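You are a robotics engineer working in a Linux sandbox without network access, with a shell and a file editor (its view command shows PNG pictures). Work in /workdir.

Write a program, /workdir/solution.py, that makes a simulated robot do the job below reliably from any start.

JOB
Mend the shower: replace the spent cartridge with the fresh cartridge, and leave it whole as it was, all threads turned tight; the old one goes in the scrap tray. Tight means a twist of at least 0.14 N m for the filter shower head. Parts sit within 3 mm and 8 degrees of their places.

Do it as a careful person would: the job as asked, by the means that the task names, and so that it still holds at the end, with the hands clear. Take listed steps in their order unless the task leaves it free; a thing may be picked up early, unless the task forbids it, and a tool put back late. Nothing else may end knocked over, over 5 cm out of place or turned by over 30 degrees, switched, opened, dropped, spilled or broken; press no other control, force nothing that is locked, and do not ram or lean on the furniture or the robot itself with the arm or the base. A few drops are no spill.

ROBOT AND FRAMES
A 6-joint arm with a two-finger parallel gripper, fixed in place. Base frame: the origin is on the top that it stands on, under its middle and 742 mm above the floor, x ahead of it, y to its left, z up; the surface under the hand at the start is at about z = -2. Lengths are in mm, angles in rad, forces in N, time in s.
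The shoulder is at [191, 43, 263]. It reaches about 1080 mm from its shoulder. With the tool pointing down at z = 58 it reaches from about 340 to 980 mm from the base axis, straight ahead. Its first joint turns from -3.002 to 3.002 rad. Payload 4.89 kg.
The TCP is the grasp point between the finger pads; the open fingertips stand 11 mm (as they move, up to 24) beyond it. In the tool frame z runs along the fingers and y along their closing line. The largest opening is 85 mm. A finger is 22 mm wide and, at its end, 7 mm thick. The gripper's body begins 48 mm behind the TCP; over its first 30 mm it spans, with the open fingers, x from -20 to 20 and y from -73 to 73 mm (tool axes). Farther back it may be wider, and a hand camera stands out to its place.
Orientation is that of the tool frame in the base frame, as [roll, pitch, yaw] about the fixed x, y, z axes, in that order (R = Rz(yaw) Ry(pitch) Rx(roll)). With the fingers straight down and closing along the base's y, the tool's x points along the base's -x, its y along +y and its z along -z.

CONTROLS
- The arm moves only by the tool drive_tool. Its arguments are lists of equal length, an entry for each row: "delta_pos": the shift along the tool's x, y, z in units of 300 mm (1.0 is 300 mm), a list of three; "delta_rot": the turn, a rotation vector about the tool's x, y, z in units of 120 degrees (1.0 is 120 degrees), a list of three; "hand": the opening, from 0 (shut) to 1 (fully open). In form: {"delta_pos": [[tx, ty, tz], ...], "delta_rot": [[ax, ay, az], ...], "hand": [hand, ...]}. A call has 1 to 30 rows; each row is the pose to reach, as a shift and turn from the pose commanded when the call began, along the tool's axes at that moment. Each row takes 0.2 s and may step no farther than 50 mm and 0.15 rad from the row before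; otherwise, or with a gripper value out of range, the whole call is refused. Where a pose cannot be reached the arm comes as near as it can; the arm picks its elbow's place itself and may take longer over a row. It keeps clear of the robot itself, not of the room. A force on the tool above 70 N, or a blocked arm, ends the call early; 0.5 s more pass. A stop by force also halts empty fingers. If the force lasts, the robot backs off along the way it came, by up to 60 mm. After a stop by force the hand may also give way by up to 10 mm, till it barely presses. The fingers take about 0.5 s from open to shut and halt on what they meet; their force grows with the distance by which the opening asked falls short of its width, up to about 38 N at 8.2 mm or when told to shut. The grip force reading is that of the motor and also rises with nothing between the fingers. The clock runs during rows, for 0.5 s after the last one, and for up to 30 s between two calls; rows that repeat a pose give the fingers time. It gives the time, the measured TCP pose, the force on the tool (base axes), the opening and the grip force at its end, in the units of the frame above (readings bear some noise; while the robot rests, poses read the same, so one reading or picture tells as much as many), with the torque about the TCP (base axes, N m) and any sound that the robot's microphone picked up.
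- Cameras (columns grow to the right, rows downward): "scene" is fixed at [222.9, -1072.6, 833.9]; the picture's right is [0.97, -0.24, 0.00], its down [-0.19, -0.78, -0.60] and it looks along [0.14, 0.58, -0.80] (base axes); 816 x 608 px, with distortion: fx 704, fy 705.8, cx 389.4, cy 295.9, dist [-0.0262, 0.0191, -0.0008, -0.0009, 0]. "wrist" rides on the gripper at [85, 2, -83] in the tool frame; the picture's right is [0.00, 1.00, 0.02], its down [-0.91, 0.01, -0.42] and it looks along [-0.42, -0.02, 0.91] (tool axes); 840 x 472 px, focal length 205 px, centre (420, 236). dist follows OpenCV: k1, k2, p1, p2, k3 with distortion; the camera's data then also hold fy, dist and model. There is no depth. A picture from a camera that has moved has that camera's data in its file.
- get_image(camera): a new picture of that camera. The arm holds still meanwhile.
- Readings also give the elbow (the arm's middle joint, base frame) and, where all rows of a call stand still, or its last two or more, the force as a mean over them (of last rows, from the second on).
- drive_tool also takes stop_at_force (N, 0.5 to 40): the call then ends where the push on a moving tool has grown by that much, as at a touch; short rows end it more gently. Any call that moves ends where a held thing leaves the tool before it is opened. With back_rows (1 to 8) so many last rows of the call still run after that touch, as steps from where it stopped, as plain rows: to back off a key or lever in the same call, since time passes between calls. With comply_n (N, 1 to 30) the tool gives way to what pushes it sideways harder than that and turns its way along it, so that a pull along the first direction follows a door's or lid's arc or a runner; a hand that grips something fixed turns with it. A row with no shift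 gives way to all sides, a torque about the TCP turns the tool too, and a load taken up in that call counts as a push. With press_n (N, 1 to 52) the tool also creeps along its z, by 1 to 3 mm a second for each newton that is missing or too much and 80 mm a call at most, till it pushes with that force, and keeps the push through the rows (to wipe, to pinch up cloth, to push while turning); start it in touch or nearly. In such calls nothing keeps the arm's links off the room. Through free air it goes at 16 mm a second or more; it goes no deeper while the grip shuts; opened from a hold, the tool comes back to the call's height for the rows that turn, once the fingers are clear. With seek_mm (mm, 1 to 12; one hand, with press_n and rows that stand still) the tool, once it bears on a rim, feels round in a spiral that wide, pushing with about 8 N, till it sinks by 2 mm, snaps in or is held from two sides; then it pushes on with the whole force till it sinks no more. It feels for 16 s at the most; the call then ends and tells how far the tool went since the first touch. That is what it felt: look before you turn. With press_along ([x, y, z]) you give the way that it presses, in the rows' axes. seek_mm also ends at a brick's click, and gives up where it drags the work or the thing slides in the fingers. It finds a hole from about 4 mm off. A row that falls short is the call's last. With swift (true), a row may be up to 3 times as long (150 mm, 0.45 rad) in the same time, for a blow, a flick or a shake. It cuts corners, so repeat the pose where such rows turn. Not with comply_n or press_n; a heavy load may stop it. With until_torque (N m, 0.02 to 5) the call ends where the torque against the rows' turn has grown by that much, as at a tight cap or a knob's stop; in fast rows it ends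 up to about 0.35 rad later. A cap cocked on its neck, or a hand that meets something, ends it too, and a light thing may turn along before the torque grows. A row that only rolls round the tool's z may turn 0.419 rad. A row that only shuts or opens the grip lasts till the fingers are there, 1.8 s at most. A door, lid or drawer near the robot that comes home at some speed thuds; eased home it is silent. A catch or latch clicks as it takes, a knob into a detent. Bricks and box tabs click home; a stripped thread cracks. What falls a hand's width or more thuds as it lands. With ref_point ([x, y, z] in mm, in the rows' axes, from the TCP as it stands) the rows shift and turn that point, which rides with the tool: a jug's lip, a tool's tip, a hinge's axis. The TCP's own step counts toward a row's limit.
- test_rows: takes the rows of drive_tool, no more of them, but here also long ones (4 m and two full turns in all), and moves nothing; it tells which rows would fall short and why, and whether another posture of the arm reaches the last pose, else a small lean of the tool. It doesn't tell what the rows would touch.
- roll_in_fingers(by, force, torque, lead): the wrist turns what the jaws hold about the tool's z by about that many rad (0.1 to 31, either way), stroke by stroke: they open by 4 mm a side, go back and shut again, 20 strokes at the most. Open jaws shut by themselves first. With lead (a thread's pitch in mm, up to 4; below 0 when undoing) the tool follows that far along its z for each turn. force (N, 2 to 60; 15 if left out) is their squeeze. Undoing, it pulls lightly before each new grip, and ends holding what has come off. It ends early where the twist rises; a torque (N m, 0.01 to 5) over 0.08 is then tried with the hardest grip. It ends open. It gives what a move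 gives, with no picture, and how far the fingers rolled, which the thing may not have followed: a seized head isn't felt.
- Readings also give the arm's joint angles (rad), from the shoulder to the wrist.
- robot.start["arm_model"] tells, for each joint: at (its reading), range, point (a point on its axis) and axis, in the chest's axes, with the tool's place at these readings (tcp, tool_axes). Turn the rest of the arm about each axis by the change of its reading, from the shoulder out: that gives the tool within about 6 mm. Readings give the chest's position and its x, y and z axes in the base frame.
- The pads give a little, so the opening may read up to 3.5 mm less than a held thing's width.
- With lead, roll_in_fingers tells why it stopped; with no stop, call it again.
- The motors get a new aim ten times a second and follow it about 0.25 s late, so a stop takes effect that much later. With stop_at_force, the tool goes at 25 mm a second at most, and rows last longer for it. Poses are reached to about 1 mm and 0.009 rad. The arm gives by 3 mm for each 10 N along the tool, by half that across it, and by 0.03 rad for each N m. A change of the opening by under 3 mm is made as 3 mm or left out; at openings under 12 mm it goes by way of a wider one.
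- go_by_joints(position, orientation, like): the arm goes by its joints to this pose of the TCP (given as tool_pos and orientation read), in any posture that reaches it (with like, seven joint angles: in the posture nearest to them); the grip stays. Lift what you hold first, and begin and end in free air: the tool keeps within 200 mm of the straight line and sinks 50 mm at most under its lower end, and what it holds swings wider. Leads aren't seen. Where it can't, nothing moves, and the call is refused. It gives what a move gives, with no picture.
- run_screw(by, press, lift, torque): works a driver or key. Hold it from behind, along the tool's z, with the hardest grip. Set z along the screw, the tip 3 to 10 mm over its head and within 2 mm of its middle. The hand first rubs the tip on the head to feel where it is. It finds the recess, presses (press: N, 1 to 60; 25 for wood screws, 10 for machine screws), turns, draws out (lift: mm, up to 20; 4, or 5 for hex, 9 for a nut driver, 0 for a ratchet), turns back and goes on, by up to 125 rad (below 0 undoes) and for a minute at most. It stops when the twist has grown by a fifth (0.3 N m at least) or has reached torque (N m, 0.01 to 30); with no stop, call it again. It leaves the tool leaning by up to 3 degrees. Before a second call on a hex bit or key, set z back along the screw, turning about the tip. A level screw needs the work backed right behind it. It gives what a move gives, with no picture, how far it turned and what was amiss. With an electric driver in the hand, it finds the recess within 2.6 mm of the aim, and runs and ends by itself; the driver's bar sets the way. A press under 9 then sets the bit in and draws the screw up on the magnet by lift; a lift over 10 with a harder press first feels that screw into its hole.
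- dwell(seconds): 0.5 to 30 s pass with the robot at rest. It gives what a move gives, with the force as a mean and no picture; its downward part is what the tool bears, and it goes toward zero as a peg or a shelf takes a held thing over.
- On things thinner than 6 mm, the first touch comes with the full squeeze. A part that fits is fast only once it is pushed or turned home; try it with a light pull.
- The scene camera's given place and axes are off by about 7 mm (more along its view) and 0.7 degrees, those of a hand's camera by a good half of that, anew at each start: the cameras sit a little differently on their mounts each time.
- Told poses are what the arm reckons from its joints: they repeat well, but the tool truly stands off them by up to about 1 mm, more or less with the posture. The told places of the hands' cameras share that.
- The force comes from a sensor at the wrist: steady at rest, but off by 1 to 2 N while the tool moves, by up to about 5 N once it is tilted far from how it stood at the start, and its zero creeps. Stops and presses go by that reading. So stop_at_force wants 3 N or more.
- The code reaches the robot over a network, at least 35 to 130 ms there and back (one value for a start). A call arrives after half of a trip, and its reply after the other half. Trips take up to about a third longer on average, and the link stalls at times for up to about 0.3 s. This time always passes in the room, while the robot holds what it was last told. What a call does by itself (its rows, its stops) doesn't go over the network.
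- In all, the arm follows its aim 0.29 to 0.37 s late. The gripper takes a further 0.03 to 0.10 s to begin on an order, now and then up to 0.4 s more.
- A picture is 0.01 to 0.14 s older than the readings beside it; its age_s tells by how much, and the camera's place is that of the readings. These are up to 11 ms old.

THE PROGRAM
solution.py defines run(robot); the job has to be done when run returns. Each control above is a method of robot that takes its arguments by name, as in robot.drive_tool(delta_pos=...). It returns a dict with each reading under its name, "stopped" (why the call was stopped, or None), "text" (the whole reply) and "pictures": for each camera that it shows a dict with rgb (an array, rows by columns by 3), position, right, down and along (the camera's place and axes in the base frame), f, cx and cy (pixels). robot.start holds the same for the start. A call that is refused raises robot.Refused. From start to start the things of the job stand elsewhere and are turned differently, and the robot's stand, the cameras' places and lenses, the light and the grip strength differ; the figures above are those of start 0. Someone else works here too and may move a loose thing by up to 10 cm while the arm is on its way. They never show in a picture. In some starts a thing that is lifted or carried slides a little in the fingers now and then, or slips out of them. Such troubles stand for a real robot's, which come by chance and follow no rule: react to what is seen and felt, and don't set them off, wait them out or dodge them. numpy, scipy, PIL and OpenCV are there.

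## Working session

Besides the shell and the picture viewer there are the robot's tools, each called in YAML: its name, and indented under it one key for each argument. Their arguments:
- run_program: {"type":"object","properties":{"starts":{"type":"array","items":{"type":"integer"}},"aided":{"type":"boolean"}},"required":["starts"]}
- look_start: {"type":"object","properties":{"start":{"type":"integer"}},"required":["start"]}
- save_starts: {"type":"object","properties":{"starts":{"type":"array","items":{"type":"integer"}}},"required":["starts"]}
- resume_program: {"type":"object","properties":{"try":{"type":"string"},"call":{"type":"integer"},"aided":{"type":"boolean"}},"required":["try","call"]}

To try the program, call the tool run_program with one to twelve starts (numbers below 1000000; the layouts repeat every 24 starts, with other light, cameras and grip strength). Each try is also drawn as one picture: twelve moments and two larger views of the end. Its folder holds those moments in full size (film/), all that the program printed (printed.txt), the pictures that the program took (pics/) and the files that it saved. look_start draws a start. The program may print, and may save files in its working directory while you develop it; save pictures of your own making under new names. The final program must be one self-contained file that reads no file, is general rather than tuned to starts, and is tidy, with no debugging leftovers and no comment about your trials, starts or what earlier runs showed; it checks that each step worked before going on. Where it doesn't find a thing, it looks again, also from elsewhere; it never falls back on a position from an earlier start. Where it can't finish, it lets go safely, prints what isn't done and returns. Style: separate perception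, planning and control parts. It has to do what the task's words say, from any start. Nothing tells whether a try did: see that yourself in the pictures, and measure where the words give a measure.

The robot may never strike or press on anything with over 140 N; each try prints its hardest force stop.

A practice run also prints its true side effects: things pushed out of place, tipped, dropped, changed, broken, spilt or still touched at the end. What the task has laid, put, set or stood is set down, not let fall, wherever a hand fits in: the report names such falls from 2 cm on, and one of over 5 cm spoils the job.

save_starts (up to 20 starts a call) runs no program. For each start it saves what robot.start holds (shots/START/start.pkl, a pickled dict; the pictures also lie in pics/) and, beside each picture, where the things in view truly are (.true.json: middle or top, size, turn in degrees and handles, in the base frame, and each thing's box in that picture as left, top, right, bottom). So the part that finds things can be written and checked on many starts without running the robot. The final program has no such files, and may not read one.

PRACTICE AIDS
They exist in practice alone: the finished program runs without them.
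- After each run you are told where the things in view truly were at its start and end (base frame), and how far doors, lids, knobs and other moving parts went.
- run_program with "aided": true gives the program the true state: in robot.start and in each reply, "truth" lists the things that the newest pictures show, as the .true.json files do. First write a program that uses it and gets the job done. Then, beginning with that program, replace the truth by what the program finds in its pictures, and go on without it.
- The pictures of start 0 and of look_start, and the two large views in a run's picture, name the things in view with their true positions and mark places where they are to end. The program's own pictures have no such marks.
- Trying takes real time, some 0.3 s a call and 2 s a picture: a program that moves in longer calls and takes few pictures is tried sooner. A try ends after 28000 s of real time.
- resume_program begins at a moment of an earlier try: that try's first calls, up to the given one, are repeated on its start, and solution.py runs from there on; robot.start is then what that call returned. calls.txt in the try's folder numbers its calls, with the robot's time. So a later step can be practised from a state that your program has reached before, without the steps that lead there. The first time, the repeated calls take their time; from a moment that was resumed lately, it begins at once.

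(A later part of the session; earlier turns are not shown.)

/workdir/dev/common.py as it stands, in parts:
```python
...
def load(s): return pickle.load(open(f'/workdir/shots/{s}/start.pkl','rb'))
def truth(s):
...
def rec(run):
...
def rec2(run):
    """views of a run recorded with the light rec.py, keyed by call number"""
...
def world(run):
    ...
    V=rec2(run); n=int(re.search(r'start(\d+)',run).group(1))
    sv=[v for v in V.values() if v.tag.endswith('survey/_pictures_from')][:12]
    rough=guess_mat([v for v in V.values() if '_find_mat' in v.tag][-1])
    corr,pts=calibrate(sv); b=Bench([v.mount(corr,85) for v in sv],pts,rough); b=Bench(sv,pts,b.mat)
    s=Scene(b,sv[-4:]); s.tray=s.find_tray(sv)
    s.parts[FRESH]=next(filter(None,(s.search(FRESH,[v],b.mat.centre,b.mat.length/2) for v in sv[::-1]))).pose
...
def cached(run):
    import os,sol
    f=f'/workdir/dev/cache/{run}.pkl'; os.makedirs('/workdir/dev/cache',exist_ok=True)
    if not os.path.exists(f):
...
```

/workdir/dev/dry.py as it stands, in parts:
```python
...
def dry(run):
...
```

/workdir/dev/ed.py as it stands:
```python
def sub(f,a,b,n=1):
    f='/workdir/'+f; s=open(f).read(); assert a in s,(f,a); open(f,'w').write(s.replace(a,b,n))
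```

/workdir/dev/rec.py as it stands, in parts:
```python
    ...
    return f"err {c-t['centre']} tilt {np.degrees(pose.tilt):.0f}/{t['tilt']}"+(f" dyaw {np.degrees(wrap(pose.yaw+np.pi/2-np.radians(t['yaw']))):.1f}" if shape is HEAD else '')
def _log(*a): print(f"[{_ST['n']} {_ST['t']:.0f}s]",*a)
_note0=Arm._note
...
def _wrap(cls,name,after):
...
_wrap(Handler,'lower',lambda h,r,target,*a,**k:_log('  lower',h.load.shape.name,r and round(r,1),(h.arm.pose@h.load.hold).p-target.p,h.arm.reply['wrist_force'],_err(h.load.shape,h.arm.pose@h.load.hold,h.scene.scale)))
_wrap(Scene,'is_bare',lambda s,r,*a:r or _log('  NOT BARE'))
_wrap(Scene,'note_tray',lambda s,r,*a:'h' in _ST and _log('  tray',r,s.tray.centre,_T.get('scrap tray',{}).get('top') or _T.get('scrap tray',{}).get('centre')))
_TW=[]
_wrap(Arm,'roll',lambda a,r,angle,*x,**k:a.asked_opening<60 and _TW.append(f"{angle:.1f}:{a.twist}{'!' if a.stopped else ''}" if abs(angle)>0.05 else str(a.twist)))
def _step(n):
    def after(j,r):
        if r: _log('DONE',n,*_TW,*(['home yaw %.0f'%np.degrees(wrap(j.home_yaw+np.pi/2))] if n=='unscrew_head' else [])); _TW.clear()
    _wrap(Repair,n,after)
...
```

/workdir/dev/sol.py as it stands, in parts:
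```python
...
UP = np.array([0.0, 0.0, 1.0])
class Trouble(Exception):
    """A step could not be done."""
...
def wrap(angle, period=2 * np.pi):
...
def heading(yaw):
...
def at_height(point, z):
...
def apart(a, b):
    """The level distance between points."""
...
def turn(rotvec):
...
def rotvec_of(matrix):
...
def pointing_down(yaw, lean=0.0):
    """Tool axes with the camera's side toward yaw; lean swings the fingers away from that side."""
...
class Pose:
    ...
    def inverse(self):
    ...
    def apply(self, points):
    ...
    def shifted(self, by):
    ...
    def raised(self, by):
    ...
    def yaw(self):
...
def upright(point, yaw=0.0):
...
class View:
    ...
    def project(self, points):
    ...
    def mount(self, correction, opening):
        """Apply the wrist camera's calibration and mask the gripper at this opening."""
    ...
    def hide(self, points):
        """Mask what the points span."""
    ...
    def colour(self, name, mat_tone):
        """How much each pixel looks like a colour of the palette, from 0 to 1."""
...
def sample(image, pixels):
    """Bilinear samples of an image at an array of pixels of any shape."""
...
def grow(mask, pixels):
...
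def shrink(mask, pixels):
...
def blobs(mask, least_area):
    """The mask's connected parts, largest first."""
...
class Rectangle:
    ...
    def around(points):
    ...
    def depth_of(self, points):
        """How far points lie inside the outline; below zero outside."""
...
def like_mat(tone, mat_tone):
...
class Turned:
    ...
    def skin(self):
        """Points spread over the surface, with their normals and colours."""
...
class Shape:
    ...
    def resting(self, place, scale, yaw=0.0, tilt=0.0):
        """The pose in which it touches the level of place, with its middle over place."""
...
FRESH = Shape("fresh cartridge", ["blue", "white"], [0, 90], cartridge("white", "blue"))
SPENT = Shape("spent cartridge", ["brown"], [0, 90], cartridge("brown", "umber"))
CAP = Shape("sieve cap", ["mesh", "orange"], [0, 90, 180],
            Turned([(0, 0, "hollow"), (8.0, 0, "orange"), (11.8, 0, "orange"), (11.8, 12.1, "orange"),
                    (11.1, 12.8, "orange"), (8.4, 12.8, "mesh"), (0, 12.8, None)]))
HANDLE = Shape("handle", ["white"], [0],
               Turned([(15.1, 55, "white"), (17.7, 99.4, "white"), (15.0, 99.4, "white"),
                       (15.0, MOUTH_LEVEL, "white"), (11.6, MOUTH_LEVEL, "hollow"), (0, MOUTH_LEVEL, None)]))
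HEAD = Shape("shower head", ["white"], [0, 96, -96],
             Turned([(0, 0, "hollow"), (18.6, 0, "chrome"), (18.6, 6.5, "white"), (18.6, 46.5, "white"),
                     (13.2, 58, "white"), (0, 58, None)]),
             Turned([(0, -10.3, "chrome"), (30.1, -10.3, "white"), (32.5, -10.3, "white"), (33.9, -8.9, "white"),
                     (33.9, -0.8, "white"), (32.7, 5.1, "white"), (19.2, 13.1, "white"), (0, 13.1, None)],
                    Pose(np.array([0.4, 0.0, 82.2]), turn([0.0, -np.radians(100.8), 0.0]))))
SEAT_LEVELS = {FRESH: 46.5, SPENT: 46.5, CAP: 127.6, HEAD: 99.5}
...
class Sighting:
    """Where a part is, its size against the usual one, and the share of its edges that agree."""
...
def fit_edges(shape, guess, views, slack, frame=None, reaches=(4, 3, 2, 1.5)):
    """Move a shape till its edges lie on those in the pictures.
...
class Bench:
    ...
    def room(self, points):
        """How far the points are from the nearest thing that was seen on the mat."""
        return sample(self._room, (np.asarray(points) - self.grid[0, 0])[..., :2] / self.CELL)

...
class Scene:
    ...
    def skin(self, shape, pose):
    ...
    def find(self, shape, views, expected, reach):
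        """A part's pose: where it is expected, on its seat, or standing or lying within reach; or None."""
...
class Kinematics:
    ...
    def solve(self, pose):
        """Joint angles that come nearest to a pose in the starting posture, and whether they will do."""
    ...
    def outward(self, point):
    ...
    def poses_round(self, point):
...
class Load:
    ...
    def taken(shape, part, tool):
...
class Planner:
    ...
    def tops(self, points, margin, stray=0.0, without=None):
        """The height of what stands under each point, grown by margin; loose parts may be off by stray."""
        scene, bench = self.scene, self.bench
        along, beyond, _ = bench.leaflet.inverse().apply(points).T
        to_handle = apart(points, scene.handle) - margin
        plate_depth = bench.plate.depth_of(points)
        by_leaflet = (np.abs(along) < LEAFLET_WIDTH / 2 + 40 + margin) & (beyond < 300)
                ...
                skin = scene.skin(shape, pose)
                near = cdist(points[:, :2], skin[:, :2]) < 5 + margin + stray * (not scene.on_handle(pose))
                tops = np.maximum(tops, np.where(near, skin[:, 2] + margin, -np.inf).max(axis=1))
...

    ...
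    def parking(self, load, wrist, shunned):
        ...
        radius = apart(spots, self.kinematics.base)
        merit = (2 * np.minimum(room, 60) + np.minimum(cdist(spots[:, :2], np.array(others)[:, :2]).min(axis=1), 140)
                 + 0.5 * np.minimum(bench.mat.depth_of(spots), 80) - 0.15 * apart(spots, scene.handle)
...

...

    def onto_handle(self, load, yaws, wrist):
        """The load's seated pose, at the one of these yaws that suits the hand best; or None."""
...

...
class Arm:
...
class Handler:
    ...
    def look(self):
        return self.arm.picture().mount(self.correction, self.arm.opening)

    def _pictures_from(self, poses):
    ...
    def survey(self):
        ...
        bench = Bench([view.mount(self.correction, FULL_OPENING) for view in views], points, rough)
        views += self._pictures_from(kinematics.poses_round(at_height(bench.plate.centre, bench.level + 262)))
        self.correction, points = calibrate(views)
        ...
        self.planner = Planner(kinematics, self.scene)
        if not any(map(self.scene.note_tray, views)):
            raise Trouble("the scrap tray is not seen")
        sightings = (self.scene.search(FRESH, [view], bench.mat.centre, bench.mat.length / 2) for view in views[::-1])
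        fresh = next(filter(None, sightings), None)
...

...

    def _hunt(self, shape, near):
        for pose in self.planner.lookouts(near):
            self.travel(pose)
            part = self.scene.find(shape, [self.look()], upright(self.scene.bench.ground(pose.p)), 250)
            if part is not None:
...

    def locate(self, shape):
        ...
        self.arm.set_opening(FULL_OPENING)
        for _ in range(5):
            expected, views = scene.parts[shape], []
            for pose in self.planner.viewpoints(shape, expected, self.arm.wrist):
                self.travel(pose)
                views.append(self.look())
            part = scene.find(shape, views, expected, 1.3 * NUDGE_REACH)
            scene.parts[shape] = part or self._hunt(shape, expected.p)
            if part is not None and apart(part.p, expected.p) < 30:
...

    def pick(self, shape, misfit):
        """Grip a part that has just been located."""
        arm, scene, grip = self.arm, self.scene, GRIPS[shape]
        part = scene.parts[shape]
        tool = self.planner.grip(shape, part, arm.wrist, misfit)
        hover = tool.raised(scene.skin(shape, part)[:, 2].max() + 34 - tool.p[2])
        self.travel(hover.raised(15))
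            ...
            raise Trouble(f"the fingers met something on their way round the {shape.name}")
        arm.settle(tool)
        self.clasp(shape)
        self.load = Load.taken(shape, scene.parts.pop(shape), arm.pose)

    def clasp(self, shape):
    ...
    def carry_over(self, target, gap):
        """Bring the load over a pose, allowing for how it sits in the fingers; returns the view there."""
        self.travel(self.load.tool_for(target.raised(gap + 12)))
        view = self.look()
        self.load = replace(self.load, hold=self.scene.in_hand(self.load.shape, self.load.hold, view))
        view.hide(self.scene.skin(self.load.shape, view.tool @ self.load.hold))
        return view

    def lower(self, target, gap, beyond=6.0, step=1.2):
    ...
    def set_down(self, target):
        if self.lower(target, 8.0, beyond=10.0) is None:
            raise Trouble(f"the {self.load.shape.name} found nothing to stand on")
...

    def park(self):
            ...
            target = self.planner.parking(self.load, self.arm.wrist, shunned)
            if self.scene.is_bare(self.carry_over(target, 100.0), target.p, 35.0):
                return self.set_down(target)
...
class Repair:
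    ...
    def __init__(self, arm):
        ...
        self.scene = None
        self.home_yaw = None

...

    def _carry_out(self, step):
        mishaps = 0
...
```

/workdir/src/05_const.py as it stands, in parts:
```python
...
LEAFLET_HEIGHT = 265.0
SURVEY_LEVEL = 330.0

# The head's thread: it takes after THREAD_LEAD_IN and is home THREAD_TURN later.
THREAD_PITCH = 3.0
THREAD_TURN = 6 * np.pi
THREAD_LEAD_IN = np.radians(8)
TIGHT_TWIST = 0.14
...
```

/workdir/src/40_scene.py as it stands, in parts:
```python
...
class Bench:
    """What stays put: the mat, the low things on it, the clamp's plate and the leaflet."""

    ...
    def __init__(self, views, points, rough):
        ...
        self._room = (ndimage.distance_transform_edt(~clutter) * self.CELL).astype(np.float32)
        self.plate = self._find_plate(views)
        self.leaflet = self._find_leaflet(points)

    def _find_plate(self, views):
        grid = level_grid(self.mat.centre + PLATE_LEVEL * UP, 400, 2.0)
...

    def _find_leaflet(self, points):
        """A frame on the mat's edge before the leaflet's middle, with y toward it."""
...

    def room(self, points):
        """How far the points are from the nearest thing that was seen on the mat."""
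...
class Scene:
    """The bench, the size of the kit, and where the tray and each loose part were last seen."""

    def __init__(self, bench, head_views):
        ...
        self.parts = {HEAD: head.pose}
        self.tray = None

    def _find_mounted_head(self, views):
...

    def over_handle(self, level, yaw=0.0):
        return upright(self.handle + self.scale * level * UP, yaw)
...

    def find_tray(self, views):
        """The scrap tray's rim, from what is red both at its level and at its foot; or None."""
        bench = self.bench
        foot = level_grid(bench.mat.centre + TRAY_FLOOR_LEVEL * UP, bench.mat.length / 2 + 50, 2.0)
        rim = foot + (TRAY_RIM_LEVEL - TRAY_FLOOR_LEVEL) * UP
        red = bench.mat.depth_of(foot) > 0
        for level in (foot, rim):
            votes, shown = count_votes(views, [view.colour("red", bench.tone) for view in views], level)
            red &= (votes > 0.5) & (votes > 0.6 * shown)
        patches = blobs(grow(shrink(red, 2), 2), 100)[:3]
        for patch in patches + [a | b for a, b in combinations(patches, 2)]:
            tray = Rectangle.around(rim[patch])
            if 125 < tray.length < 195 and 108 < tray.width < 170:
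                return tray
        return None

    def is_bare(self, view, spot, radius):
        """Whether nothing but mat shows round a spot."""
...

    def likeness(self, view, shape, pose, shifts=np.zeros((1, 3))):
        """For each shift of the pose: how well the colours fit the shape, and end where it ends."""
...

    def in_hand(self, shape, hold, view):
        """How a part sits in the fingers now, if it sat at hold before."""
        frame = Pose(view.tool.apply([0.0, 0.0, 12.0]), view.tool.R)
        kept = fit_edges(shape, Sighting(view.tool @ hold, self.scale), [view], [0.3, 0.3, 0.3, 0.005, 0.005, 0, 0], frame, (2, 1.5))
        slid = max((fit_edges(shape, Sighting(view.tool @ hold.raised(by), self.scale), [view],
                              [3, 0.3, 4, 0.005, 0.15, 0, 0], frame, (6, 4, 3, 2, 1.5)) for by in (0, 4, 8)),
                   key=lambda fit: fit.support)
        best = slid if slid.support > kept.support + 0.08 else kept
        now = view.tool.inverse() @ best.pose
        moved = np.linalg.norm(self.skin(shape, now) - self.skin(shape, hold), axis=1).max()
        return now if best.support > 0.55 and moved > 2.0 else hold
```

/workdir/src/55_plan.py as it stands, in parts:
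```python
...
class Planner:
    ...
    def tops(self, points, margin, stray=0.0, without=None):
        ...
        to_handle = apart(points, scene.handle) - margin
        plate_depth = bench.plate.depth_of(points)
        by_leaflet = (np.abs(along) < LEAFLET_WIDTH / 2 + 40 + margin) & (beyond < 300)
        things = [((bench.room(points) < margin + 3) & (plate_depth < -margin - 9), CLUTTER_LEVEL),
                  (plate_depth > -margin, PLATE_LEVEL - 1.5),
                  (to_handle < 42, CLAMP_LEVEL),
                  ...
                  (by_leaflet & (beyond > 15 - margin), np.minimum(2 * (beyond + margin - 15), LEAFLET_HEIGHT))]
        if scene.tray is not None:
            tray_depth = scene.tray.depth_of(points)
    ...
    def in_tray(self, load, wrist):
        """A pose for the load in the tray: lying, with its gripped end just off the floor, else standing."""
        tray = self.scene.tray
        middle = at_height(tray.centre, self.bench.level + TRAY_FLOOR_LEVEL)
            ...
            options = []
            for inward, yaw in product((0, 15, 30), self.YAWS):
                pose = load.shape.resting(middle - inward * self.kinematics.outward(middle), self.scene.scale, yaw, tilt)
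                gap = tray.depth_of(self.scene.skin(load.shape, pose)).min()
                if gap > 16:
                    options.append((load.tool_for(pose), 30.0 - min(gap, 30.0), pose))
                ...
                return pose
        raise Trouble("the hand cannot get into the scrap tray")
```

```bash
cd /workdir && PYTHONPATH=dev python - <<'EOF'
from ed import sub
import re
f='src/40_scene.py'
s=open(f).read()
# move find_tray to Bench
a=s.index('    def find_tray(self, views):'); b=s.index('    def is_bare(')
s=s[:a]+s[b:]
a=s.index('    def is_bare('); b=s.index('    def likeness(')
s=s[:a]+s[b:]
a=s.index('    def in_hand(')
s=s[:a]+'''    def in_hand(self, shape, hold, view):
        """How a part sits in the fingers now, if it sat at hold before: it may have slid down or swung."""
        part = view.tool @ hold
        closing = view.tool.R[:, 1]
        frame = Pose(view.tool.apply(12 * UP), turn(rotvec_of(
            np.column_stack([np.cross(closing, part.axis), closing, part.axis]))))
        kept = fit_edges(shape, Sighting(part, self.scale), [view],
                         [0.5, 0.3, 0.5, 0.005, 0.005, 0.05 * (not shape.round), 0.01], frame, (2, 1.5))
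        slid = max((fit_edges(shape, Sighting(part.shifted(-by * part.axis), self.scale), [view],
                              [0.3, 0.3, 4, 0.005, 0.15, 0.05 * (not shape.round), 0.005], frame, (5, 3, 2, 1.5))
                    for by in np.arange(0, min(24, shape.height), 4)), key=lambda fit: fit.support)
        if slid.support > max(0.55, kept.support + 0.08):
            return view.tool.inverse() @ slid.pose
        return hold

'''
open(f,'w').write(s)
sub(f,'''        self.plate = self._find_plate(views)
        self.leaflet''','''        self.plate = self.find_plate(views)
        self.tray = self.find_tray(views)
        self.leaflet''')
sub(f,'''    """What stays put: the mat, the low things on it, the clamp's plate and the leaflet."""''','''    """The mat, the low things on it, the clamp's plate, the scrap tray and the leaflet."""''')
sub(f,'def _find_plate','def find_plate')
sub(f,'''    def _find_leaflet(''','''    def find_tray(self, views):
        """The scrap tray's rim, from what is red both at its level and at the tray's floor."""
        floor = level_grid(self.mat.centre + TRAY_FLOOR_LEVEL * UP, self.mat.length / 2 + 100, 2.0)
        rim = floor + (TRAY_RIM_LEVEL - TRAY_FLOOR_LEVEL) * UP
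        red = self.mat.depth_of(floor) > -60
        for level in (floor, rim):
            votes, shown = count_votes(views, [view.colour("red", self.tone) for view in views], level)
            red &= (votes > 1.4) & (votes > 0.6 * shown)
        for blob in blobs(grow(shrink(red, 2), 2), 2000):
            tray = Rectangle.around(rim[blob])
            if 125 < tray.length < 195 and 108 < tray.width < 170:
                return tray
        raise Trouble("the scrap tray is not seen")

    def _find_leaflet(''')
sub(f,'''    def room(self, points):''','''    def has_moved(self, outline, colour, view):
        """Whether the plate's or the tray's colour shows beside the outline where it was last seen."""
        return self._spill(outline, colour, view) > 900

    def _spill(self, outline, colour, view):
        depth = outline.depth_of(self.grid)
        foot = self.grid[(depth < -6) & (depth > -NUDGE_REACH) & (self.mat.depth_of(self.grid) > 0)]
        top = foot + (outline.centre[2] - self.level) * UP
        coloured = [sample(view.colour(colour, self.tone), view.project(points)) > 0.8 for points in (foot, top)]
        return np.all(coloured, axis=0).sum() * self.CELL ** 2

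    def is_bare(self, spot, radius, view):
        """Whether nothing but mat shows round a spot."""
        votes, shown = count_votes([view], [like_mat(view.tone, self.tone)], self.grid[apart(self.grid, spot) < radius])
        return votes.sum() >= 0.9 * shown.sum()

    def room(self, points):''')
sub(f,'''    """The bench, the size of the kit, and where the tray and each loose part were last seen."""''','''    """The bench, the size of the kit, and where the handle and each loose part were last seen."""''')
sub(f,'''        self.tray = None
''','')
sub(f,'''    def over_handle(self''','''    def find_handle(self, views):
        """Measure the handle anew in the middle of the plate; what sits on it goes along."""
        if HEAD in self.parts and self.on_handle(self.parts[HEAD]):
            self.parts[HEAD] = self._find_mounted_head(views).pose
            self.handle = at_height(self.parts[HEAD].p, self.bench.level)
            return
        guess = Sighting(upright(at_height(self.bench.plate.centre, self.bench.level)), self.scale)
        seen = fit_edges(HANDLE, guess, views, [3, 3, 1.5, 0, 0, 0, 0], reaches=(6, 4, 3, 2, 1.5))
        if seen.support < 0.4:
            raise Trouble("the handle is not seen in the clamp")
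        seated = [shape for shape, pose in self.parts.items() if self.on_handle(pose)]
        self.handle = at_height(seen.pose.p, self.bench.level)
        self.parts.update({shape: self.seat(shape) for shape in seated})

    def over_handle(self''')
for f in ('src/55_plan.py','src/90_job.py','dev/dry.py'):
    s=open(f).read(); s=s.replace('self.scene.tray','self.bench.tray').replace('scene.tray','bench.tray' if 'plan' in f else 'scene.bench.tray').replace('s.tray','s.bench.tray'); open(f,'w').write(s)
sub('src/55_plan.py','''        if bench.tray is not None:
            tray_depth = bench.tray.depth_of(points)
            things[0] = (things[0][0] & (tray_depth < 0), CLUTTER_LEVEL)
            things.append((np.abs(tray_depth - 6) < 10 + margin, TRAY_RIM_LEVEL))
''','')
sub('src/55_plan.py','''        things = [((bench.room(points) < margin + 3) & (plate_depth < -margin - 9), CLUTTER_LEVEL),
''','''        by_clutter = (bench.room(points) < margin + 3) & (np.maximum(plate_depth, tray_depth) < -margin - 9)
        things = [(by_clutter, CLUTTER_LEVEL),
                  (np.abs(tray_depth - 3) < 6 + margin, TRAY_RIM_LEVEL),
''')
sub('src/55_plan.py','''        plate_depth = bench.plate.depth_of(points)
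''','''        plate_depth, tray_depth = bench.plate.depth_of(points), bench.tray.depth_of(points)
''')
sub('src/55_plan.py','''            for inward, yaw in product((0, 15, 30), self.YAWS):
                pose = load.shape.resting(middle - inward * self.kinematics.outward(middle), self.scene.scale, yaw, tilt)
''','''            for inward, footward, yaw in product((0, 15, 30), (0, 10) if tilt else (0,), tray.yaw + self.YAWS):
                pose = load.shape.resting(middle - inward * self.kinematics.outward(middle), self.scene.scale, yaw, tilt)
                pose = pose.shifted(-footward * at_height(pose.axis, 0.0))
''')
sub('src/55_plan.py','if gap > 16:','if gap > 14:')
sub('dev/common.py'," s.tray=s.find_tray(sv)"," pass")
EOF
dev/build.sh; cd dev; cat > t.py <<'EOF'
from common import *; from sol import *
import os,re
np.set_printoptions(precision=1)
for run in sorted(r for r in os.listdir('../runs') if r.startswith('015_')):
    f=f'cache/{run}.pkl'; P=pickle.load(open(f,'rb')); V=rec2(run); s=P.scene; b=s.bench; t=truth(int(run[9:]))['scrap tray']; c=np.array(t.get('top') or t['centre'])
    sv=[v for v in V.values() if v.tag.endswith('survey/_pictures_from')][:12]
    r=b.tray=b.find_tray(sv); pickle.dump(P,open(f,'wb'))
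    W=[v for v in V.values() if v.cam=='wrist']
    sp=lambda o,col,d:[int(b._spill(replace(o,centre=o.centre+d*heading(i)),col,v)) for i,v in enumerate(W) if apart(v.tool.p,o.centre)<60 and not(col=='red' and 'carry' in v.tag)] or [0]
    hv=[v for v in W if 'scrap_spent_cartridge/locate' in v.tag][:2]
    h=fit_edges(HANDLE,Sighting(upright(at_height(b.plate.centre,b.level)),s.scale),hv,[3,3,1.5,0,0,0,0],reaches=(6,4,3,2,1.5))
    print(run,f"{(r.centre-c)[:2]} {r.length:.0f}x{r.width:.0f}",'tray',max(sp(b.tray,'red',0)),min(sp(b.tray,'red',25)),'plate',max(sp(b.plate,'teal',0)),np.percentile(sp(b.plate,'teal',25),[0,20,50]),'handle',h.pose.p-s.handle,(b.plate.centre-s.handle)[:2],round(h.support,2))
EOF
python t.py; python dry.py | cut -d'|' -f1,6-
```

```text
015_start1 [0.7 2.2] 143x135 tray 0 2928 plate 816 [ 336.  992. 1392.] handle [ 0.1  0.1 -1. ] [ 0.3 -0.1] 0.67
015_start10 [0.6 0.5] 154x130 tray 0 2464 plate 0 [ 672. 1120. 1216.] handle [ 0.  -0.1  0.2] [0.1 0. ] 0.76
015_start11 [-0.2 -2.5] 151x140 tray 0 2144 plate 0 [   0.   857.6 1168. ] handle [-0.4  0.2 -0.8] [0.2 0.3] 0.73
015_start13 [-0. -2.] 155x134 tray 0 2352 plate 944 [   0.  1308.8 2112. ] handle [ 0.  -0.1 -0.4] [ 0.2 -0.8] 0.75
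015_start2 [0.3 1.5] 164x128 tray 0 2384 plate 640 [ 176.  1571.2 1776. ] handle [0.2 0.  0.9] [-0.2  0. ] 0.66
015_start3 [0.7 1.5] 152x137 tray 0 2976 plate 0 [ 400.   886.4 1440. ] handle [-0.1 -0.2 -2. ] [ 1.1 -0.8] 0.68
015_start4 [1.5 1.8] 142x138 tray 944 3216 plate 656 [ 192.   969.6 1216. ] handle [-0.1 -0.   0.3] [-0.1 -0.8] 0.71
015_start5 [0.5 1.5] 142x132 tray 0 2848 plate 0 [ 736.  1036.8 1608. ] handle [-0.3 -0.2 -0.6] [0.9 0.2] 0.74
015_start6 [-2.1  0.1] 146x136 tray 0 2528 plate 688 [ 672.  1097.6 1568. ] handle [ 0.   0.1 -0.5] [ 0.8 -0.7] 0.7
015_start7 [-0.3  1.3] 147x126 tray 0 2720 plate 0 [ 432.   918.4 1696. ] handle [ 0.1 -0.1 -0.3] [-0.5 -0.5] 0.72
015_start8 [-0.5  0.5] 163x128 tray 16 2400 plate 656 [ 768. 1024. 1424.] handle [-0.3 -0.2  0.3] [-0. -0.] 0.71
015_start9 [1.4 0.6] 139x138 tray 0 2240 plate 816 [ 784. 1280. 1616.] handle [ 0.1 -0.4 -1.3] [ 0.4 -1.1] 0.72
015_start1 | head -0 [  37. -205.] |  cap -0 [ 145. -120.] | spent 37 tilt 82 gap 25 | -0 True | -0 True | -0
015_start10 | head -0 [ -76. -162.] |  cap -0 [ 148. -269.] | spent 37 tilt 82 gap 31 | -0 True | -0 True | -0
015_start11 | head -0 [  60. -107.] |  cap -0 [286. -71.] | spent 37 tilt 0 gap 51 | 12 True | -0 True | -0
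015_start13 | head -0 [163. -71.] |  cap -0 [306. -94.] | spent 37 tilt 82 gap 26 | -0 True | -0 True | -0
015_start2 | head -0 [140. -98.] |  cap -0 [-102.  -94.] | spent 37 tilt 0 gap 52 | -0 True | -0 True | -0
015_start3 | head -0 [ 105. -200.] |  cap -0 [   9. -104.] | spent 37 tilt 82 gap 29 | -0 True | -0 True | -0
015_start4 | head -0 [  21. -136.] |  cap -0 [-171. -264.] | spent 37 tilt 82 gap 24 | -0 True | -0 True | -0
015_start5 | head -0 [ -45. -176.] |  cap -0 [ 186. -119.] | spent 37 tilt 82 gap 26 | -0 True | -0 True | -0
015_start6 | head -0 [  67. -156.] |  cap -0 [  68. -281.] | spent 37 tilt 82 gap 27 | -0 True | -0 True | -0
015_start7 | head -0 [  78. -266.] |  cap -0 [131. -97.] | spent 37 tilt 82 gap 27 | -0 True | -0 True | -0
015_start8 | head -0 [-116. -242.] |  cap -0 [ 125. -241.] | spent 37 tilt 82 gap 28 | -0 True | -0 True | -0
015_start9 | head -0 [  77. -238.] |  cap -0 [-136. -250.] | spent 37 tilt 82 gap 18 | -0 True | -0 True | -0
```

```bash
cd /workdir/dev; cat > t.py <<'EOF'
from common import *; from sol import *
import os,re
for run in sorted(r for r in os.listdir('../runs') if r.startswith('015_')):
    P=cached(run); V=rec2(run); s=P.scene; b=s.bench; o=[]
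    for n,v in V.items():
        if 'carry_over' in v.tag and 'park' not in v.tag and 'scrap' not in v.tag and apart(v.tool.p,s.handle)<20:
            sh=FRESH if 'fresh' in v.tag else CAP if 'cap' in v.tag else HEAD
            g=GRIPS[sh]; v.hide(s.skin(sh,upright(v.tool.p-(g.depth+g.level*s.scale)*UP,v.tool.yaw)))
            F=[fit_edges(HANDLE,Sighting(upright(s.handle+d*heading(n+d)),s.scale),[v],[1.5,1.5,1,0,0,0,0],reaches=(3,2,1.5)) for d in (0,8,15,25,60)]
            o.append(sh.name[:3]+' '+' '.join('%.2f'%f.support for f in F)+' (%.1f)'%apart(F[0].pose.p,s.handle))
    if o: print(run,*o,sep=' | ')
EOF
python t.py
```

```text
015_start13 | fre 0.89 0.20 0.25 0.32 0.00 (0.3) | sie 0.65 0.24 0.38 0.23 0.00 (0.4) | sho 0.69 0.49 0.37 0.13 0.02 (1.1)
015_start2 | fre 0.84 0.37 0.38 0.13 0.14 (0.3) | sie 0.69 0.28 0.32 0.44 0.16 (0.2) | sho 0.70 0.36 0.38 0.17 0.08 (0.4)
015_start4 | fre 0.74 0.28 0.25 0.16 0.16 (0.5) | sie 0.67 0.43 0.16 0.31 0.04 (0.4) | sho 0.84 0.55 0.34 0.28 0.36 (0.3)
015_start6 | fre 0.82 0.21 0.21 0.27 0.08 (0.3) | sie 0.66 0.37 0.23 0.23 0.04 (0.4) | sho 0.71 0.31 0.39 0.14 0.02 (0.3)
015_start8 | fre 0.87 0.15 0.14 0.14 0.16 (0.5) | sie 0.70 0.19 0.17 0.13 0.14 (0.0) | sho 0.76 0.38 0.32 0.07 0.05 (0.4)
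015_start9 | fre 0.84 0.44 0.17 0.28 0.05 (0.2) | sie 0.68 0.17 0.17 0.30 0.11 (0.5) | sho 0.75 0.37 0.29 0.10 0.12 (0.8)
```

```bash
cd /workdir && PYTHONPATH=dev python - <<'EOF'
from ed import sub
f='src/40_scene.py'
s=open(f).read()
a=s.index('    def has_moved('); b=s.index('    def is_bare(')
s=s[:a]+'''    def tray_has_moved(self, view):
        """Whether the tray's colour shows beside the place where it was last seen."""
        depth = self.tray.depth_of(self.grid)
        foot = self.grid[(depth < -6) & (depth > -NUDGE_REACH) & (self.mat.depth_of(self.grid) > 0)]
        red = [sample(view.colour("red", self.tone), view.project(foot + level * UP)) > 0.8
               for level in (0.0, TRAY_RIM_LEVEL)]
        return np.all(red, axis=0).sum() * self.CELL ** 2 > 800

'''+s[b:]
open(f,'w').write(s)
sub(f,'''    def over_handle(self''','''    def handle_has_moved(self, views):
        """Whether the handle's edges are missing from where they were last seen."""
        guess = Sighting(upright(self.handle), self.scale)
        return fit_edges(HANDLE, guess, views, [1, 1, 1, 0, 0, 0, 0], reaches=(2.5, 2, 1.5)).support < 0.55

    def over_handle(self''')
f='src/55_plan.py'
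sub(f,'''stray * (not scene.on_handle(pose))''','stray')
sub(f,'''apart(points, scene.handle) - margin
''','''apart(points, scene.handle) - margin - stray
''')
sub(f,"loose parts may be off by stray","tall things may be off by stray")
sub(f,'''        spots = spots[(bench.mat.depth_of(spots) > 35) & (bench.room(spots) > 35) & (bench.tray.depth_of(spots) < -35)]
''','''        spots = spots[(bench.mat.depth_of(spots) > 35) & (bench.room(spots) > 35)]
''')
sub(f,'''        room = np.minimum(bench.room(spots), -bench.tray.depth_of(spots))
''','')
sub(f,'np.minimum(room, 60)','np.minimum(bench.room(spots), 60)')
sub('src/40_scene.py','''        return sample(self._room, (np.asarray(points) - self.grid[0, 0])[..., :2] / self.CELL)''','''        to_clutter = sample(self._room, (np.asarray(points) - self.grid[0, 0])[..., :2] / self.CELL)
        return np.min([to_clutter, -self.plate.depth_of(points), -self.tray.depth_of(points)], axis=0)''')
sub('src/05_const.py','SURVEY_LEVEL = 330.0','SURVEY_LEVEL = 330.0\nCLOSE_LEVEL = 262.0')
sub('src/05_const.py','''# The head's thread: it takes after THREAD_LEAD_IN and is home THREAD_TURN later.
THREAD_PITCH = 3.0
THREAD_TURN = 6 * np.pi
''','''# The head's thread: how far it may have to be undone, and how far it is turned before it takes.
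THREAD_PITCH = 3.0
LEAST_UNDOING = 11.0
MOST_UNDOING = 32.0
''')
f='src/75_hands.py'
sub(f,'''        return self.arm.picture().mount(self.correction, self.arm.opening)
''','''        """A view from the wrist, with gripper and load masked; notes how the load sits in the fingers."""
        view = self.arm.picture().mount(self.correction, self.arm.opening)
        if self.load is not None:
            self.load = replace(self.load, hold=self.scene.in_hand(self.load.shape, self.load.hold, view))
            view.hide(self.scene.skin(self.load.shape, view.tool @ self.load.hold))
        return view

    def look_from(self, pose):
        self.travel(pose)
        return self.look()
''')
sub(f,'bench.level + 262','bench.level + CLOSE_LEVEL')
sub(f,'''        if not any(map(self.scene.note_tray, views)):
            raise Trouble("the scrap tray is not seen")
''','')
sub(f,'''    def _hunt(self, shape, near):
        for pose in self.planner.lookouts(near):
            self.travel(pose)
            part = self.scene.find(shape, [self.look()], upright''','''    def _look_round(self, place):
        poses = self.arm.kinematics.poses_round(at_height(place, self.scene.bench.level + CLOSE_LEVEL))
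        return [self.look_from(pose) for pose in poses]

    def locate_tray(self):
        bench = self.scene.bench
        bench.tray = bench.find_tray(self._look_round(bench.tray.centre))

    def locate_clamp(self):
        bench = self.scene.bench
        for _ in range(2):
            before = bench.plate.centre
            views = self._look_round(before)
            bench.plate = bench.find_plate(views)
            if apart(before, bench.plate.centre) < 15:
                break
        self.scene.find_handle(views)

    def _hunt(self, shape, near):
        for pose in self.planner.lookouts(near):
            part = self.scene.find(shape, [self.look_from(pose)], upright''')
sub(f,'''            expected, views = scene.parts[shape], []
            for pose in self.planner.viewpoints(shape, expected, self.arm.wrist):
                self.travel(pose)
                views.append(self.look())
            part = scene.find(shape, views, expected, 1.3 * NUDGE_REACH)
''','''            expected = scene.parts[shape]
            views = [self.look_from(pose) for pose in self.planner.viewpoints(shape, expected, self.arm.wrist)]
            part = scene.find(shape, views, expected, 1.3 * NUDGE_REACH)
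            if part is None and scene.on_handle(expected) and attempt == 0:
                self.locate_clamp()
                continue
''')
sub(f,'''        for _ in range(5):
            expected''','''        for attempt in range(5):
            expected''')
sub(f,'''        """Bring the load over a pose, allowing for how it sits in the fingers; returns the view there."""
        self.travel(self.load.tool_for(target.raised(gap + 12)))
        view = self.look()
        self.load = replace(self.load, hold=self.scene.in_hand(self.load.shape, self.load.hold, view))
        view.hide(self.scene.skin(self.load.shape, view.tool @ self.load.hold))
        return view
''','''        """Bring the load over a pose, with room to spare should it have slid; returns the view there."""
        return self.look_from(self.load.tool_for(target.raised(gap + 16)))
''')
sub(f,'beyond=10.0) is None','beyond=18.0) is None')
sub(f,'self.scene.is_bare(self.carry_over(target, 100.0), target.p, 35.0)','self.scene.bench.is_bare(target.p, 35.0, self.carry_over(target, 95.0))')

s=open('src/90_job.py').read()
a=s.index('        self.home_yaw = None'); b=s.index('    def _carry_out(')
s=s[:a]+'''        self.undone = 0.0
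        self.thread_yaw = None

    def survey(self):
        self.hands.survey()
        self.scene = self.hands.scene
        self.thread_yaw = self.scene.parts[HEAD].yaw
        return True

    def _grip_mounted_head(self, way):
        """Grip the head on the handle from the side that leaves the wrist most room to turn that way."""
        arm, kinematics, scene = self.arm, self.arm.kinematics, self.scene
        head = upright(at_height(scene.handle, scene.parts[HEAD].p[2]), scene.parts[HEAD].yaw)
        place = head.apply((GRIPS[HEAD].level * scene.scale + GRIPS[HEAD].depth) * UP)
        sides = filter(kinematics.reaches, (Pose(place, pointing_down(head.yaw + flip)) for flip in (0, np.pi)))
        tool = min(sides, key=lambda side: way * kinematics.solve(side)[0][-1], default=None)
        if tool is None:
            raise Trouble("the head is out of the arm's reach")
        arm.set_opening(FULL_OPENING)
        if np.linalg.norm(arm.pose.p - place) < 8 and arm.pose.tilt > np.pi - 0.03:
            arm.roll(kinematics.solve(tool)[0][-1] - kinematics.solve(arm.pose)[0][-1])
            arm.settle(tool)
        else:
            self.hands.reach_round(HEAD, tool)
        self.hands.clasp(HEAD)
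        return Load.taken(HEAD, head, arm.pose)

    def _room_to_turn(self, way):
        return self.arm.kinematics.limits[-1, 1] - 0.03 - way * self.arm.wrist

    def unscrew_head(self):
        """Undo the head with a light pull, at last in short steps, to learn at which yaw its thread begins."""
        arm, scene = self.arm, self.scene
        self.hands.locate(HEAD)
        load, risen = self._grip_mounted_head(-1), 0.0
        while risen < 4.0:
            if self.undone > MOST_UNDOING:
                raise Trouble("the head does not come off")
            if self._room_to_turn(-1) < 0.14:
                if not arm.feel(arm.pose.raised(7), force=6.0):
                    break
                load, risen = self._grip_mounted_head(-1), 0.0
            angle = np.clip(LEAST_UNDOING - self.undone, 0.14, self._room_to_turn(-1))
            expected = arm.pose.p[2] + angle * THREAD_PITCH / (2 * np.pi)
            arm.roll(-angle, step=min(0.25, 0.6 * angle), press_n=4, press_along=[0, 0, -1])
            self.undone += angle
            scene.parts[HEAD] = arm.pose @ load.hold
            risen = risen + arm.pose.p[2] - expected if arm.pose.p[2] > expected + 0.3 else 0.0
            if not risen:
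                self.thread_yaw = scene.parts[HEAD].yaw
        del scene.parts[HEAD]
        scene.parts.update({CAP: scene.seat(CAP), SPENT: scene.seat(SPENT)})
        self.hands.load = load
        return True

    def _put_aside(self, shape):
        hands = self.hands
        if hands.load is None:
            if not self.scene.on_handle(hands.locate(shape)):
                return True
            hands.pick(shape, lambda load: 100 * abs(load.lean))
        if self.scene.on_handle(self.arm.pose @ hands.load.hold):
            hands.lift(max(5.0, -hands.height_over(self.scene.over_handle(148.0))))
        hands.park()
        return False

    def put_head_aside(self):
        return self._put_aside(HEAD)

    def put_cap_aside(self):
        return self._put_aside(CAP)

    def scrap_spent_cartridge(self):
        hands, scene, bench = self.hands, self.scene, self.scene.bench
        if hands.load is None:
            part = hands.locate(SPENT)
            if bench.tray.depth_of(scene.skin(SPENT, part)).min() > 0:
                return True
            hands.pick(SPENT, lambda load: 100 * abs(load.lean - np.radians(37)))
            if scene.on_handle(part):
                hands.lift(-hands.height_over(scene.over_handle(MOUTH_LEVEL + 8)))
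        target = hands.planner.in_tray(hands.load, self.arm.wrist)
        if bench.tray_has_moved(hands.carry_over(target, 85.0)):
            hands.locate_tray()
            target = hands.planner.in_tray(hands.load, self.arm.wrist)
            hands.carry_over(target, 40.0)
        hands.set_down(target)
        return False

    def _is_seated(self, shape):
        if self.hands.load is not None:
            return False
        part = self.hands.locate(shape)
        return self.scene.on_handle(part) and abs(part.p[2] - self.scene.seat(shape).p[2]) < 4

    def _bring_to_handle(self, shape, yaws, gap):
        """Carry a located part to gap over its seat, and return its seated pose.

        If the hand can't seat it in the hold that it got, it is stood on the mat instead.
        """
        hands, planner = self.hands, self.hands.planner
        if hands.load is None:
            hands.pick(shape, lambda load: 200 * abs(load.lean) + planner.unwieldiness(load, yaws[0]))
            hands.lift(10.0)
        seat = planner.onto_handle(hands.load, yaws, self.arm.wrist)
        if seat is None:
            hands.park()
        elif self.scene.handle_has_moved([hands.carry_over(seat, gap)]):
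            hands.locate_clamp()
            seat = Pose(self.scene.seat(shape).p, seat.R)
            hands.carry_over(seat, gap)
        return seat

    def insert_fresh_cartridge(self):
        arm, hands, scene = self.arm, self.hands, self.scene
        if self._is_seated(FRESH):
            return True
        depth = scene.scale * (MOUTH_LEVEL - SEAT_LEVELS[FRESH])
        seat = self._bring_to_handle(FRESH, Planner.YAWS, depth + 6)
        if seat is not None:
            if hands.lower(seat.raised(depth), 6.0, beyond=10.0) is not None:
                arm.rest(press_n=5, seek_mm=4)
            if not arm.feel(arm.pose.raised(7 - hands.height_over(seat)), force=10.0, step=4.0):
                arm.feel(arm.pose.raised(-12))
            if abs(hands.height_over(seat)) > 15:
                raise Trouble("the fresh cartridge did not go into the handle")
            hands.release(seat)
        return False

    def refit_cap(self):
        hands = self.hands
        if self._is_seated(CAP):
            return True
        seat = self._bring_to_handle(CAP, Planner.YAWS, 11.0)
        if seat is not None:
            height = hands.lower(seat, 11.0)
            if height is not None and height > 3:
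                self.arm.rest(press_n=4, seek_mm=3)
            if hands.height_over(seat) > 3:
                raise Trouble("the sieve cap did not go onto the cartridge")
            hands.release(seat)
        return False

    def screw_head_on(self):
        arm, hands, scene = self.arm, self.hands, self.scene
        if hands.load is None and scene.on_handle(hands.locate(HEAD)):
            return self._drive_home(self._grip_mounted_head(1))
        seat = self._bring_to_handle(HEAD, [self.thread_yaw + THREAD_LEAD_IN], 47.0)
        if seat is None:
            return False
        start = seat.raised(9.0)
        height = hands.lower(start, 38.0, beyond=8.0, step=1.6)
        if height is not None and height > 5:
            arm.rest(press_n=5, seek_mm=4)
        if height is None or hands.height_over(start) > 5:
            raise Trouble("the head did not come to sit on its thread")
        if abs(hands.load.lean) > 0.025:
            hands.release(start)
            return False
        load, hands.load = hands.load, None
        return self._drive_home(load)

    def _drive_home(self, load):
        """Turn the head on: briskly nearly as far as it was undone, then slowly, and in small steps once it binds."""
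        arm, scene = self.arm, self.scene
        binding = 0
        for _ in range(150):
            scene.parts[HEAD] = arm.pose @ load.hold
            room = self._room_to_turn(1)
            if room < 0.1:
                load = self._grip_mounted_head(1)
            elif binding:
                arm.roll(0.018)
                binding -= 1
                if arm.twist > HOME_TWIST:
                    arm.rest()
                    if arm.twist > 1.5 * TIGHT_TWIST:
                        break
            else:
                angle, step = (min(room, self.undone - 1.2), 0.2) if self.undone > 1.4 else (room, 0.06)
                before = arm.wrist
                arm.roll(min(angle, 28 * step), step=step, press_n=5, until_torque=0.12)
                self.undone -= arm.wrist - before
                binding = 40 * bool(arm.stopped)
        else:
            raise Trouble("the head does not come tight")
        arm.set_opening(FULL_OPENING)
        arm.move(arm.pose.raised(70), step=15.0)
        if not self._is_seated(HEAD):
            raise Trouble("the head came tight short of its seat")
        return True

'''+s[b:]
open('src/90_job.py','w').write(s)

sub(f,'''        arm, scene, grip = self.arm, self.scene, GRIPS[shape]
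        part = scene.parts[shape]
        tool = self.planner.grip(shape, part, arm.wrist, misfit)
        hover''','''        self.reach_round(shape, self.planner.grip(shape, self.scene.parts[shape], self.arm.wrist, misfit))
        self.clasp(shape)
        self.load = Load.taken(shape, self.scene.parts.pop(shape), self.arm.pose)

    def reach_round(self, shape, tool):
        """Bring the open fingers down round a part, after a last look that it is still there."""
        arm, scene = self.arm, self.scene
        part = scene.parts[shape]
        hover''')
sub(f,'''        arm.settle(tool)
        self.clasp(shape)
        self.load = Load.taken(shape, scene.parts.pop(shape), arm.pose)
''','''        arm.settle(tool)
''')
sub('src/55_plan.py','''    def onto_handle(self''','''    def unwieldiness(self, load, yaw):
        """A cost for a hold that leaves the wrist little room to screw the load on from this yaw."""
        if load.shape.round:
            return 0.0
        joints, reached = self.kinematics.solve(load.tool_for(upright(self.scene.seat(load.shape).p, yaw)))
        return 20.0 * (joints[-1] > 1.5) if reached else 100.0

    def onto_handle(self''')
# tracing
f='dev/rec.py'
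sub(f,'''def _log(*a): print(f"[{_ST['n']} {_ST['t']:.0f}s]",*a)''','''_F=open('trace.txt','w'); _print=print
def _log(*a): _print(f"[{_ST['n']} {_ST['t']:.0f}s]",*a,file=_F,flush=True)
def print(*a): _print(f"[{_ST['n']}]",*a); _log('PRINT',*a)''')
sub(f,"_wrap(Scene,'is_bare'","_wrap(Bench,'is_bare'")
s=open(f).read(); a=s.index("_wrap(Scene,'note_tray'"); b=s.index('_TW=[]')
s=s[:a]+'''_wrap(Bench,'tray_has_moved',lambda s,r,*a:r and print('TRAY MOVED'))
_wrap(Scene,'handle_has_moved',lambda s,r,*a:r and print('HANDLE MOVED'))
'''+s[b:]
s=s.replace('''f"{angle:.1f}:{a.twist}{'!' if a.stopped else ''}" if abs(angle)>0.05''','''f"{a.pose.p[2]%100:.1f}" if -0.15<angle<0 else f"{angle:.1f}:{a.twist}{'!' if a.stopped else ''}" if abs(angle)>0.05''')
s=s.replace("'home yaw %.0f'%np.degrees(wrap(j.home_yaw+np.pi/2))","'thread yaw %.0f undone %.1f'%(np.degrees(wrap(j.thread_yaw+np.pi/2)),j.undone)")
s+='''        h,k=_T.get('filter shower head'),_T.get('clamped shower handle')
        if h and k: _log('END yaw off',(h['yaw']-k['yaw']+90)%180-90)
'''
open(f,'w').write(s)
EOF
dev/build.sh dev/rec.py; python -m pyflakes dev/sol.py 2>/dev/null; python -c "import ast;ast.parse(open('solution.py').read())"
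```

```text
(no output)
```

run_program:
  starts: [12,17,18,35]
  aided: true

```text
start 12: the program ran to its end; ended at 592 s after 343 calls; force stops 0; side effects: none; picture: runs/021_start12/film.png
truly, at the start (base frame, mm): clamped shower handle middle [332.0, -405.0, 51.0], turned -80.0 degrees; fresh cartridge middle [411.0, -182.0, 40.0], turned 47.0 degrees; filter shower head middle [332.0, -405.0, 152.0], turned -80.0 degrees; scrap tray top [456.0, -699.0, 2.0], turned 32.0 degrees
truly, at the end (base frame, mm): clamped shower handle middle [333.0, -405.0, 51.0], turned -80.0 degrees; filter shower head middle [333.0, -405.0, 152.0], turned -74.0 degrees; spent cartridge middle [439.0, -681.0, 13.0], turned -73.0 degrees; scrap tray top [456.0, -699.0, 2.0], turned 32.0 degrees; shower kit board middle [420.0, -464.0, 8.0], turned -77.0 degrees
[342] The shower is mended.

start 17: the program ran to its end; ended at 547 s after 314 calls; force stops 0; side effects: none; picture: runs/021_start17/film.png
truly, at the start (base frame, mm): clamped shower handle middle [901.0, 42.0, -54.0], turned 126.0 degrees; fresh cartridge middle [925.0, -224.0, -65.0], turned -55.0 degrees; filter shower head middle [901.0, 42.0, 49.0], turned 126.0 degrees; scrap tray top [957.0, 253.0, -104.0], turned 137.0 degrees; shower filter leaflet middle [639.0, 75.0, 17.0], turned 97.0 degrees; brown hand towel middle [303.0, 25.0, -3.0], its own corners [[430.0, 281.0, -2.0], [116.0, 236.0, -2.0], [180.0, -221.0, -2.0], [494.0, -176.0, -2.0]], 100% lying open
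truly, at the end (base frame, mm): clamped shower handle middle [901.0, 42.0, -54.0], turned 125.0 degrees; filter shower head middle [901.0, 42.0, 49.0], turned 84.0 degrees; spent cartridge middle [957.0, 250.0, -61.0], turned 145.0 degrees; scrap tray top [958.0, 253.0, -104.0], turned 137.0 degrees; shower kit board middle [922.0, 22.0, -98.0], turned 95.0 degrees; shower filter leaflet middle [639.0, 75.0, 17.0], turned 97.0 degrees; scrap tray middle [958.0, 253.0, -92.0], turned 137.0 degrees
[313] The shower is mended.

start 18: the program ran to its end; ended at 598 s after 297 calls; force stops 0; side effects: none; picture: runs/021_start18/film.png
truly, at the start (base frame, mm): clamped shower handle middle [899.0, 129.0, -52.0], turned 141.0 degrees; fresh cartridge middle [965.0, -94.0, -63.0], turned -48.0 degrees; filter shower head middle [899.0, 129.0, 53.0], turned -25.0 degrees; scrap tray top [941.0, 399.0, -102.0], turned 101.0 degrees; shower filter leaflet middle [640.0, 124.0, 18.0], turned 98.0 degrees; brown hand towel middle [293.0, 107.0, -1.0], its own corners [[402.0, 371.0, -1.0], [92.0, 305.0, -1.0], [187.0, -147.0, -1.0], [497.0, -81.0, -1.0]], 100% lying open
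truly, at the end (base frame, mm): clamped shower handle middle [898.0, 129.0, -52.0], turned 141.0 degrees; fresh cartridge middle [898.0, 129.0, -16.0], turned -33.0 degrees; sieve cap middle [805.0, 224.0, -101.0], turned -55.0 degrees; filter shower head middle [845.0, 330.0, -89.0], turned -136.0 degrees; spent cartridge middle [927.0, 393.0, -59.0], turned -88.0 degrees; scrap tray top [942.0, 399.0, -102.0], turned 102.0 degrees; shower filter leaflet middle [640.0, 124.0, 18.0], turned 98.0 degrees; shower kit board middle [933.0, 175.0, -96.0], turned 101.0 degrees; scrap tray middle [942.0, 399.0, -91.0], turned 102.0 degrees
[122] Trying again: a move was cut short (stopped in row 7: the held thing left the tool; the commanded pose is now the measured one).
[228] Trying again: the sieve cap is no longer where it was.
[241] Trying again: the sieve cap is no longer where it was.
[254] Trying again: the sieve cap is no longer where it was.
[267] Trying again: the sieve cap is no longer where it was.
[280] Trying again: the sieve cap is no longer where it was.
[293] Stopped because the sieve cap is no longer where it was. Not done: refit cap, screw head on.

start 35: the program ran to its end; ended at 712 s after 259 calls; force stops 0; side effects: none; picture: runs/021_start35/film.png
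truly, at the start (base frame, mm): clamped shower handle middle [891.0, -186.0, -51.0], turned 104.0 degrees; fresh cartridge middle [912.0, -406.0, -61.0], turned -157.0 degrees; filter shower head middle [891.0, -186.0, 53.0], turned 98.0 degrees; scrap tray top [971.0, 72.0, -100.0], turned 159.0 degrees; shower filter leaflet middle [674.0, -110.0, 21.0], turned 94.0 degrees; brown hand towel middle [327.0, -72.0, 1.0], its own corners [[472.0, 174.0, 2.0], [155.0, 151.0, 2.0], [186.0, -309.0, 2.0], [503.0, -287.0, 2.0]], 100% lying open
truly, at the end (base frame, mm): clamped shower handle middle [891.0, -186.0, -51.0], turned 104.0 degrees; fresh cartridge middle [912.0, -406.0, -61.0], turned -157.0 degrees; filter shower head middle [891.0, -186.0, 53.0], turned 98.0 degrees; scrap tray top [971.0, 72.0, -100.0], turned 159.0 degrees; shower filter leaflet middle [674.0, -110.0, 21.0], turned 94.0 degrees; shower kit board middle [955.0, -145.0, -94.0], turned 93.0 degrees; scrap tray middle [971.0, 72.0, -90.0], turned 159.0 degrees
[30] Trying again: the head is not seen on the handle.
[59] Trying again: the head is not seen on the handle.
[88] Trying again: the head is not seen on the handle.
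[117] Trying again: the head is not seen on the handle.
[146] Trying again: the head is not seen on the handle.
[188] Trying again: the head is not seen on the handle.
[202] Trying again: the head is not seen on the handle.
[216] Trying again: the head is not seen on the handle.
[230] Trying again: the head is not seen on the handle.
[244] Trying again: the head is not seen on the handle.
[258] Stopped because the head is not seen on the handle. Not done: unscrew head, put head aside, put cap aside, scrap spent cartridge, insert fresh cartridge, refit cap, screw head on.
```

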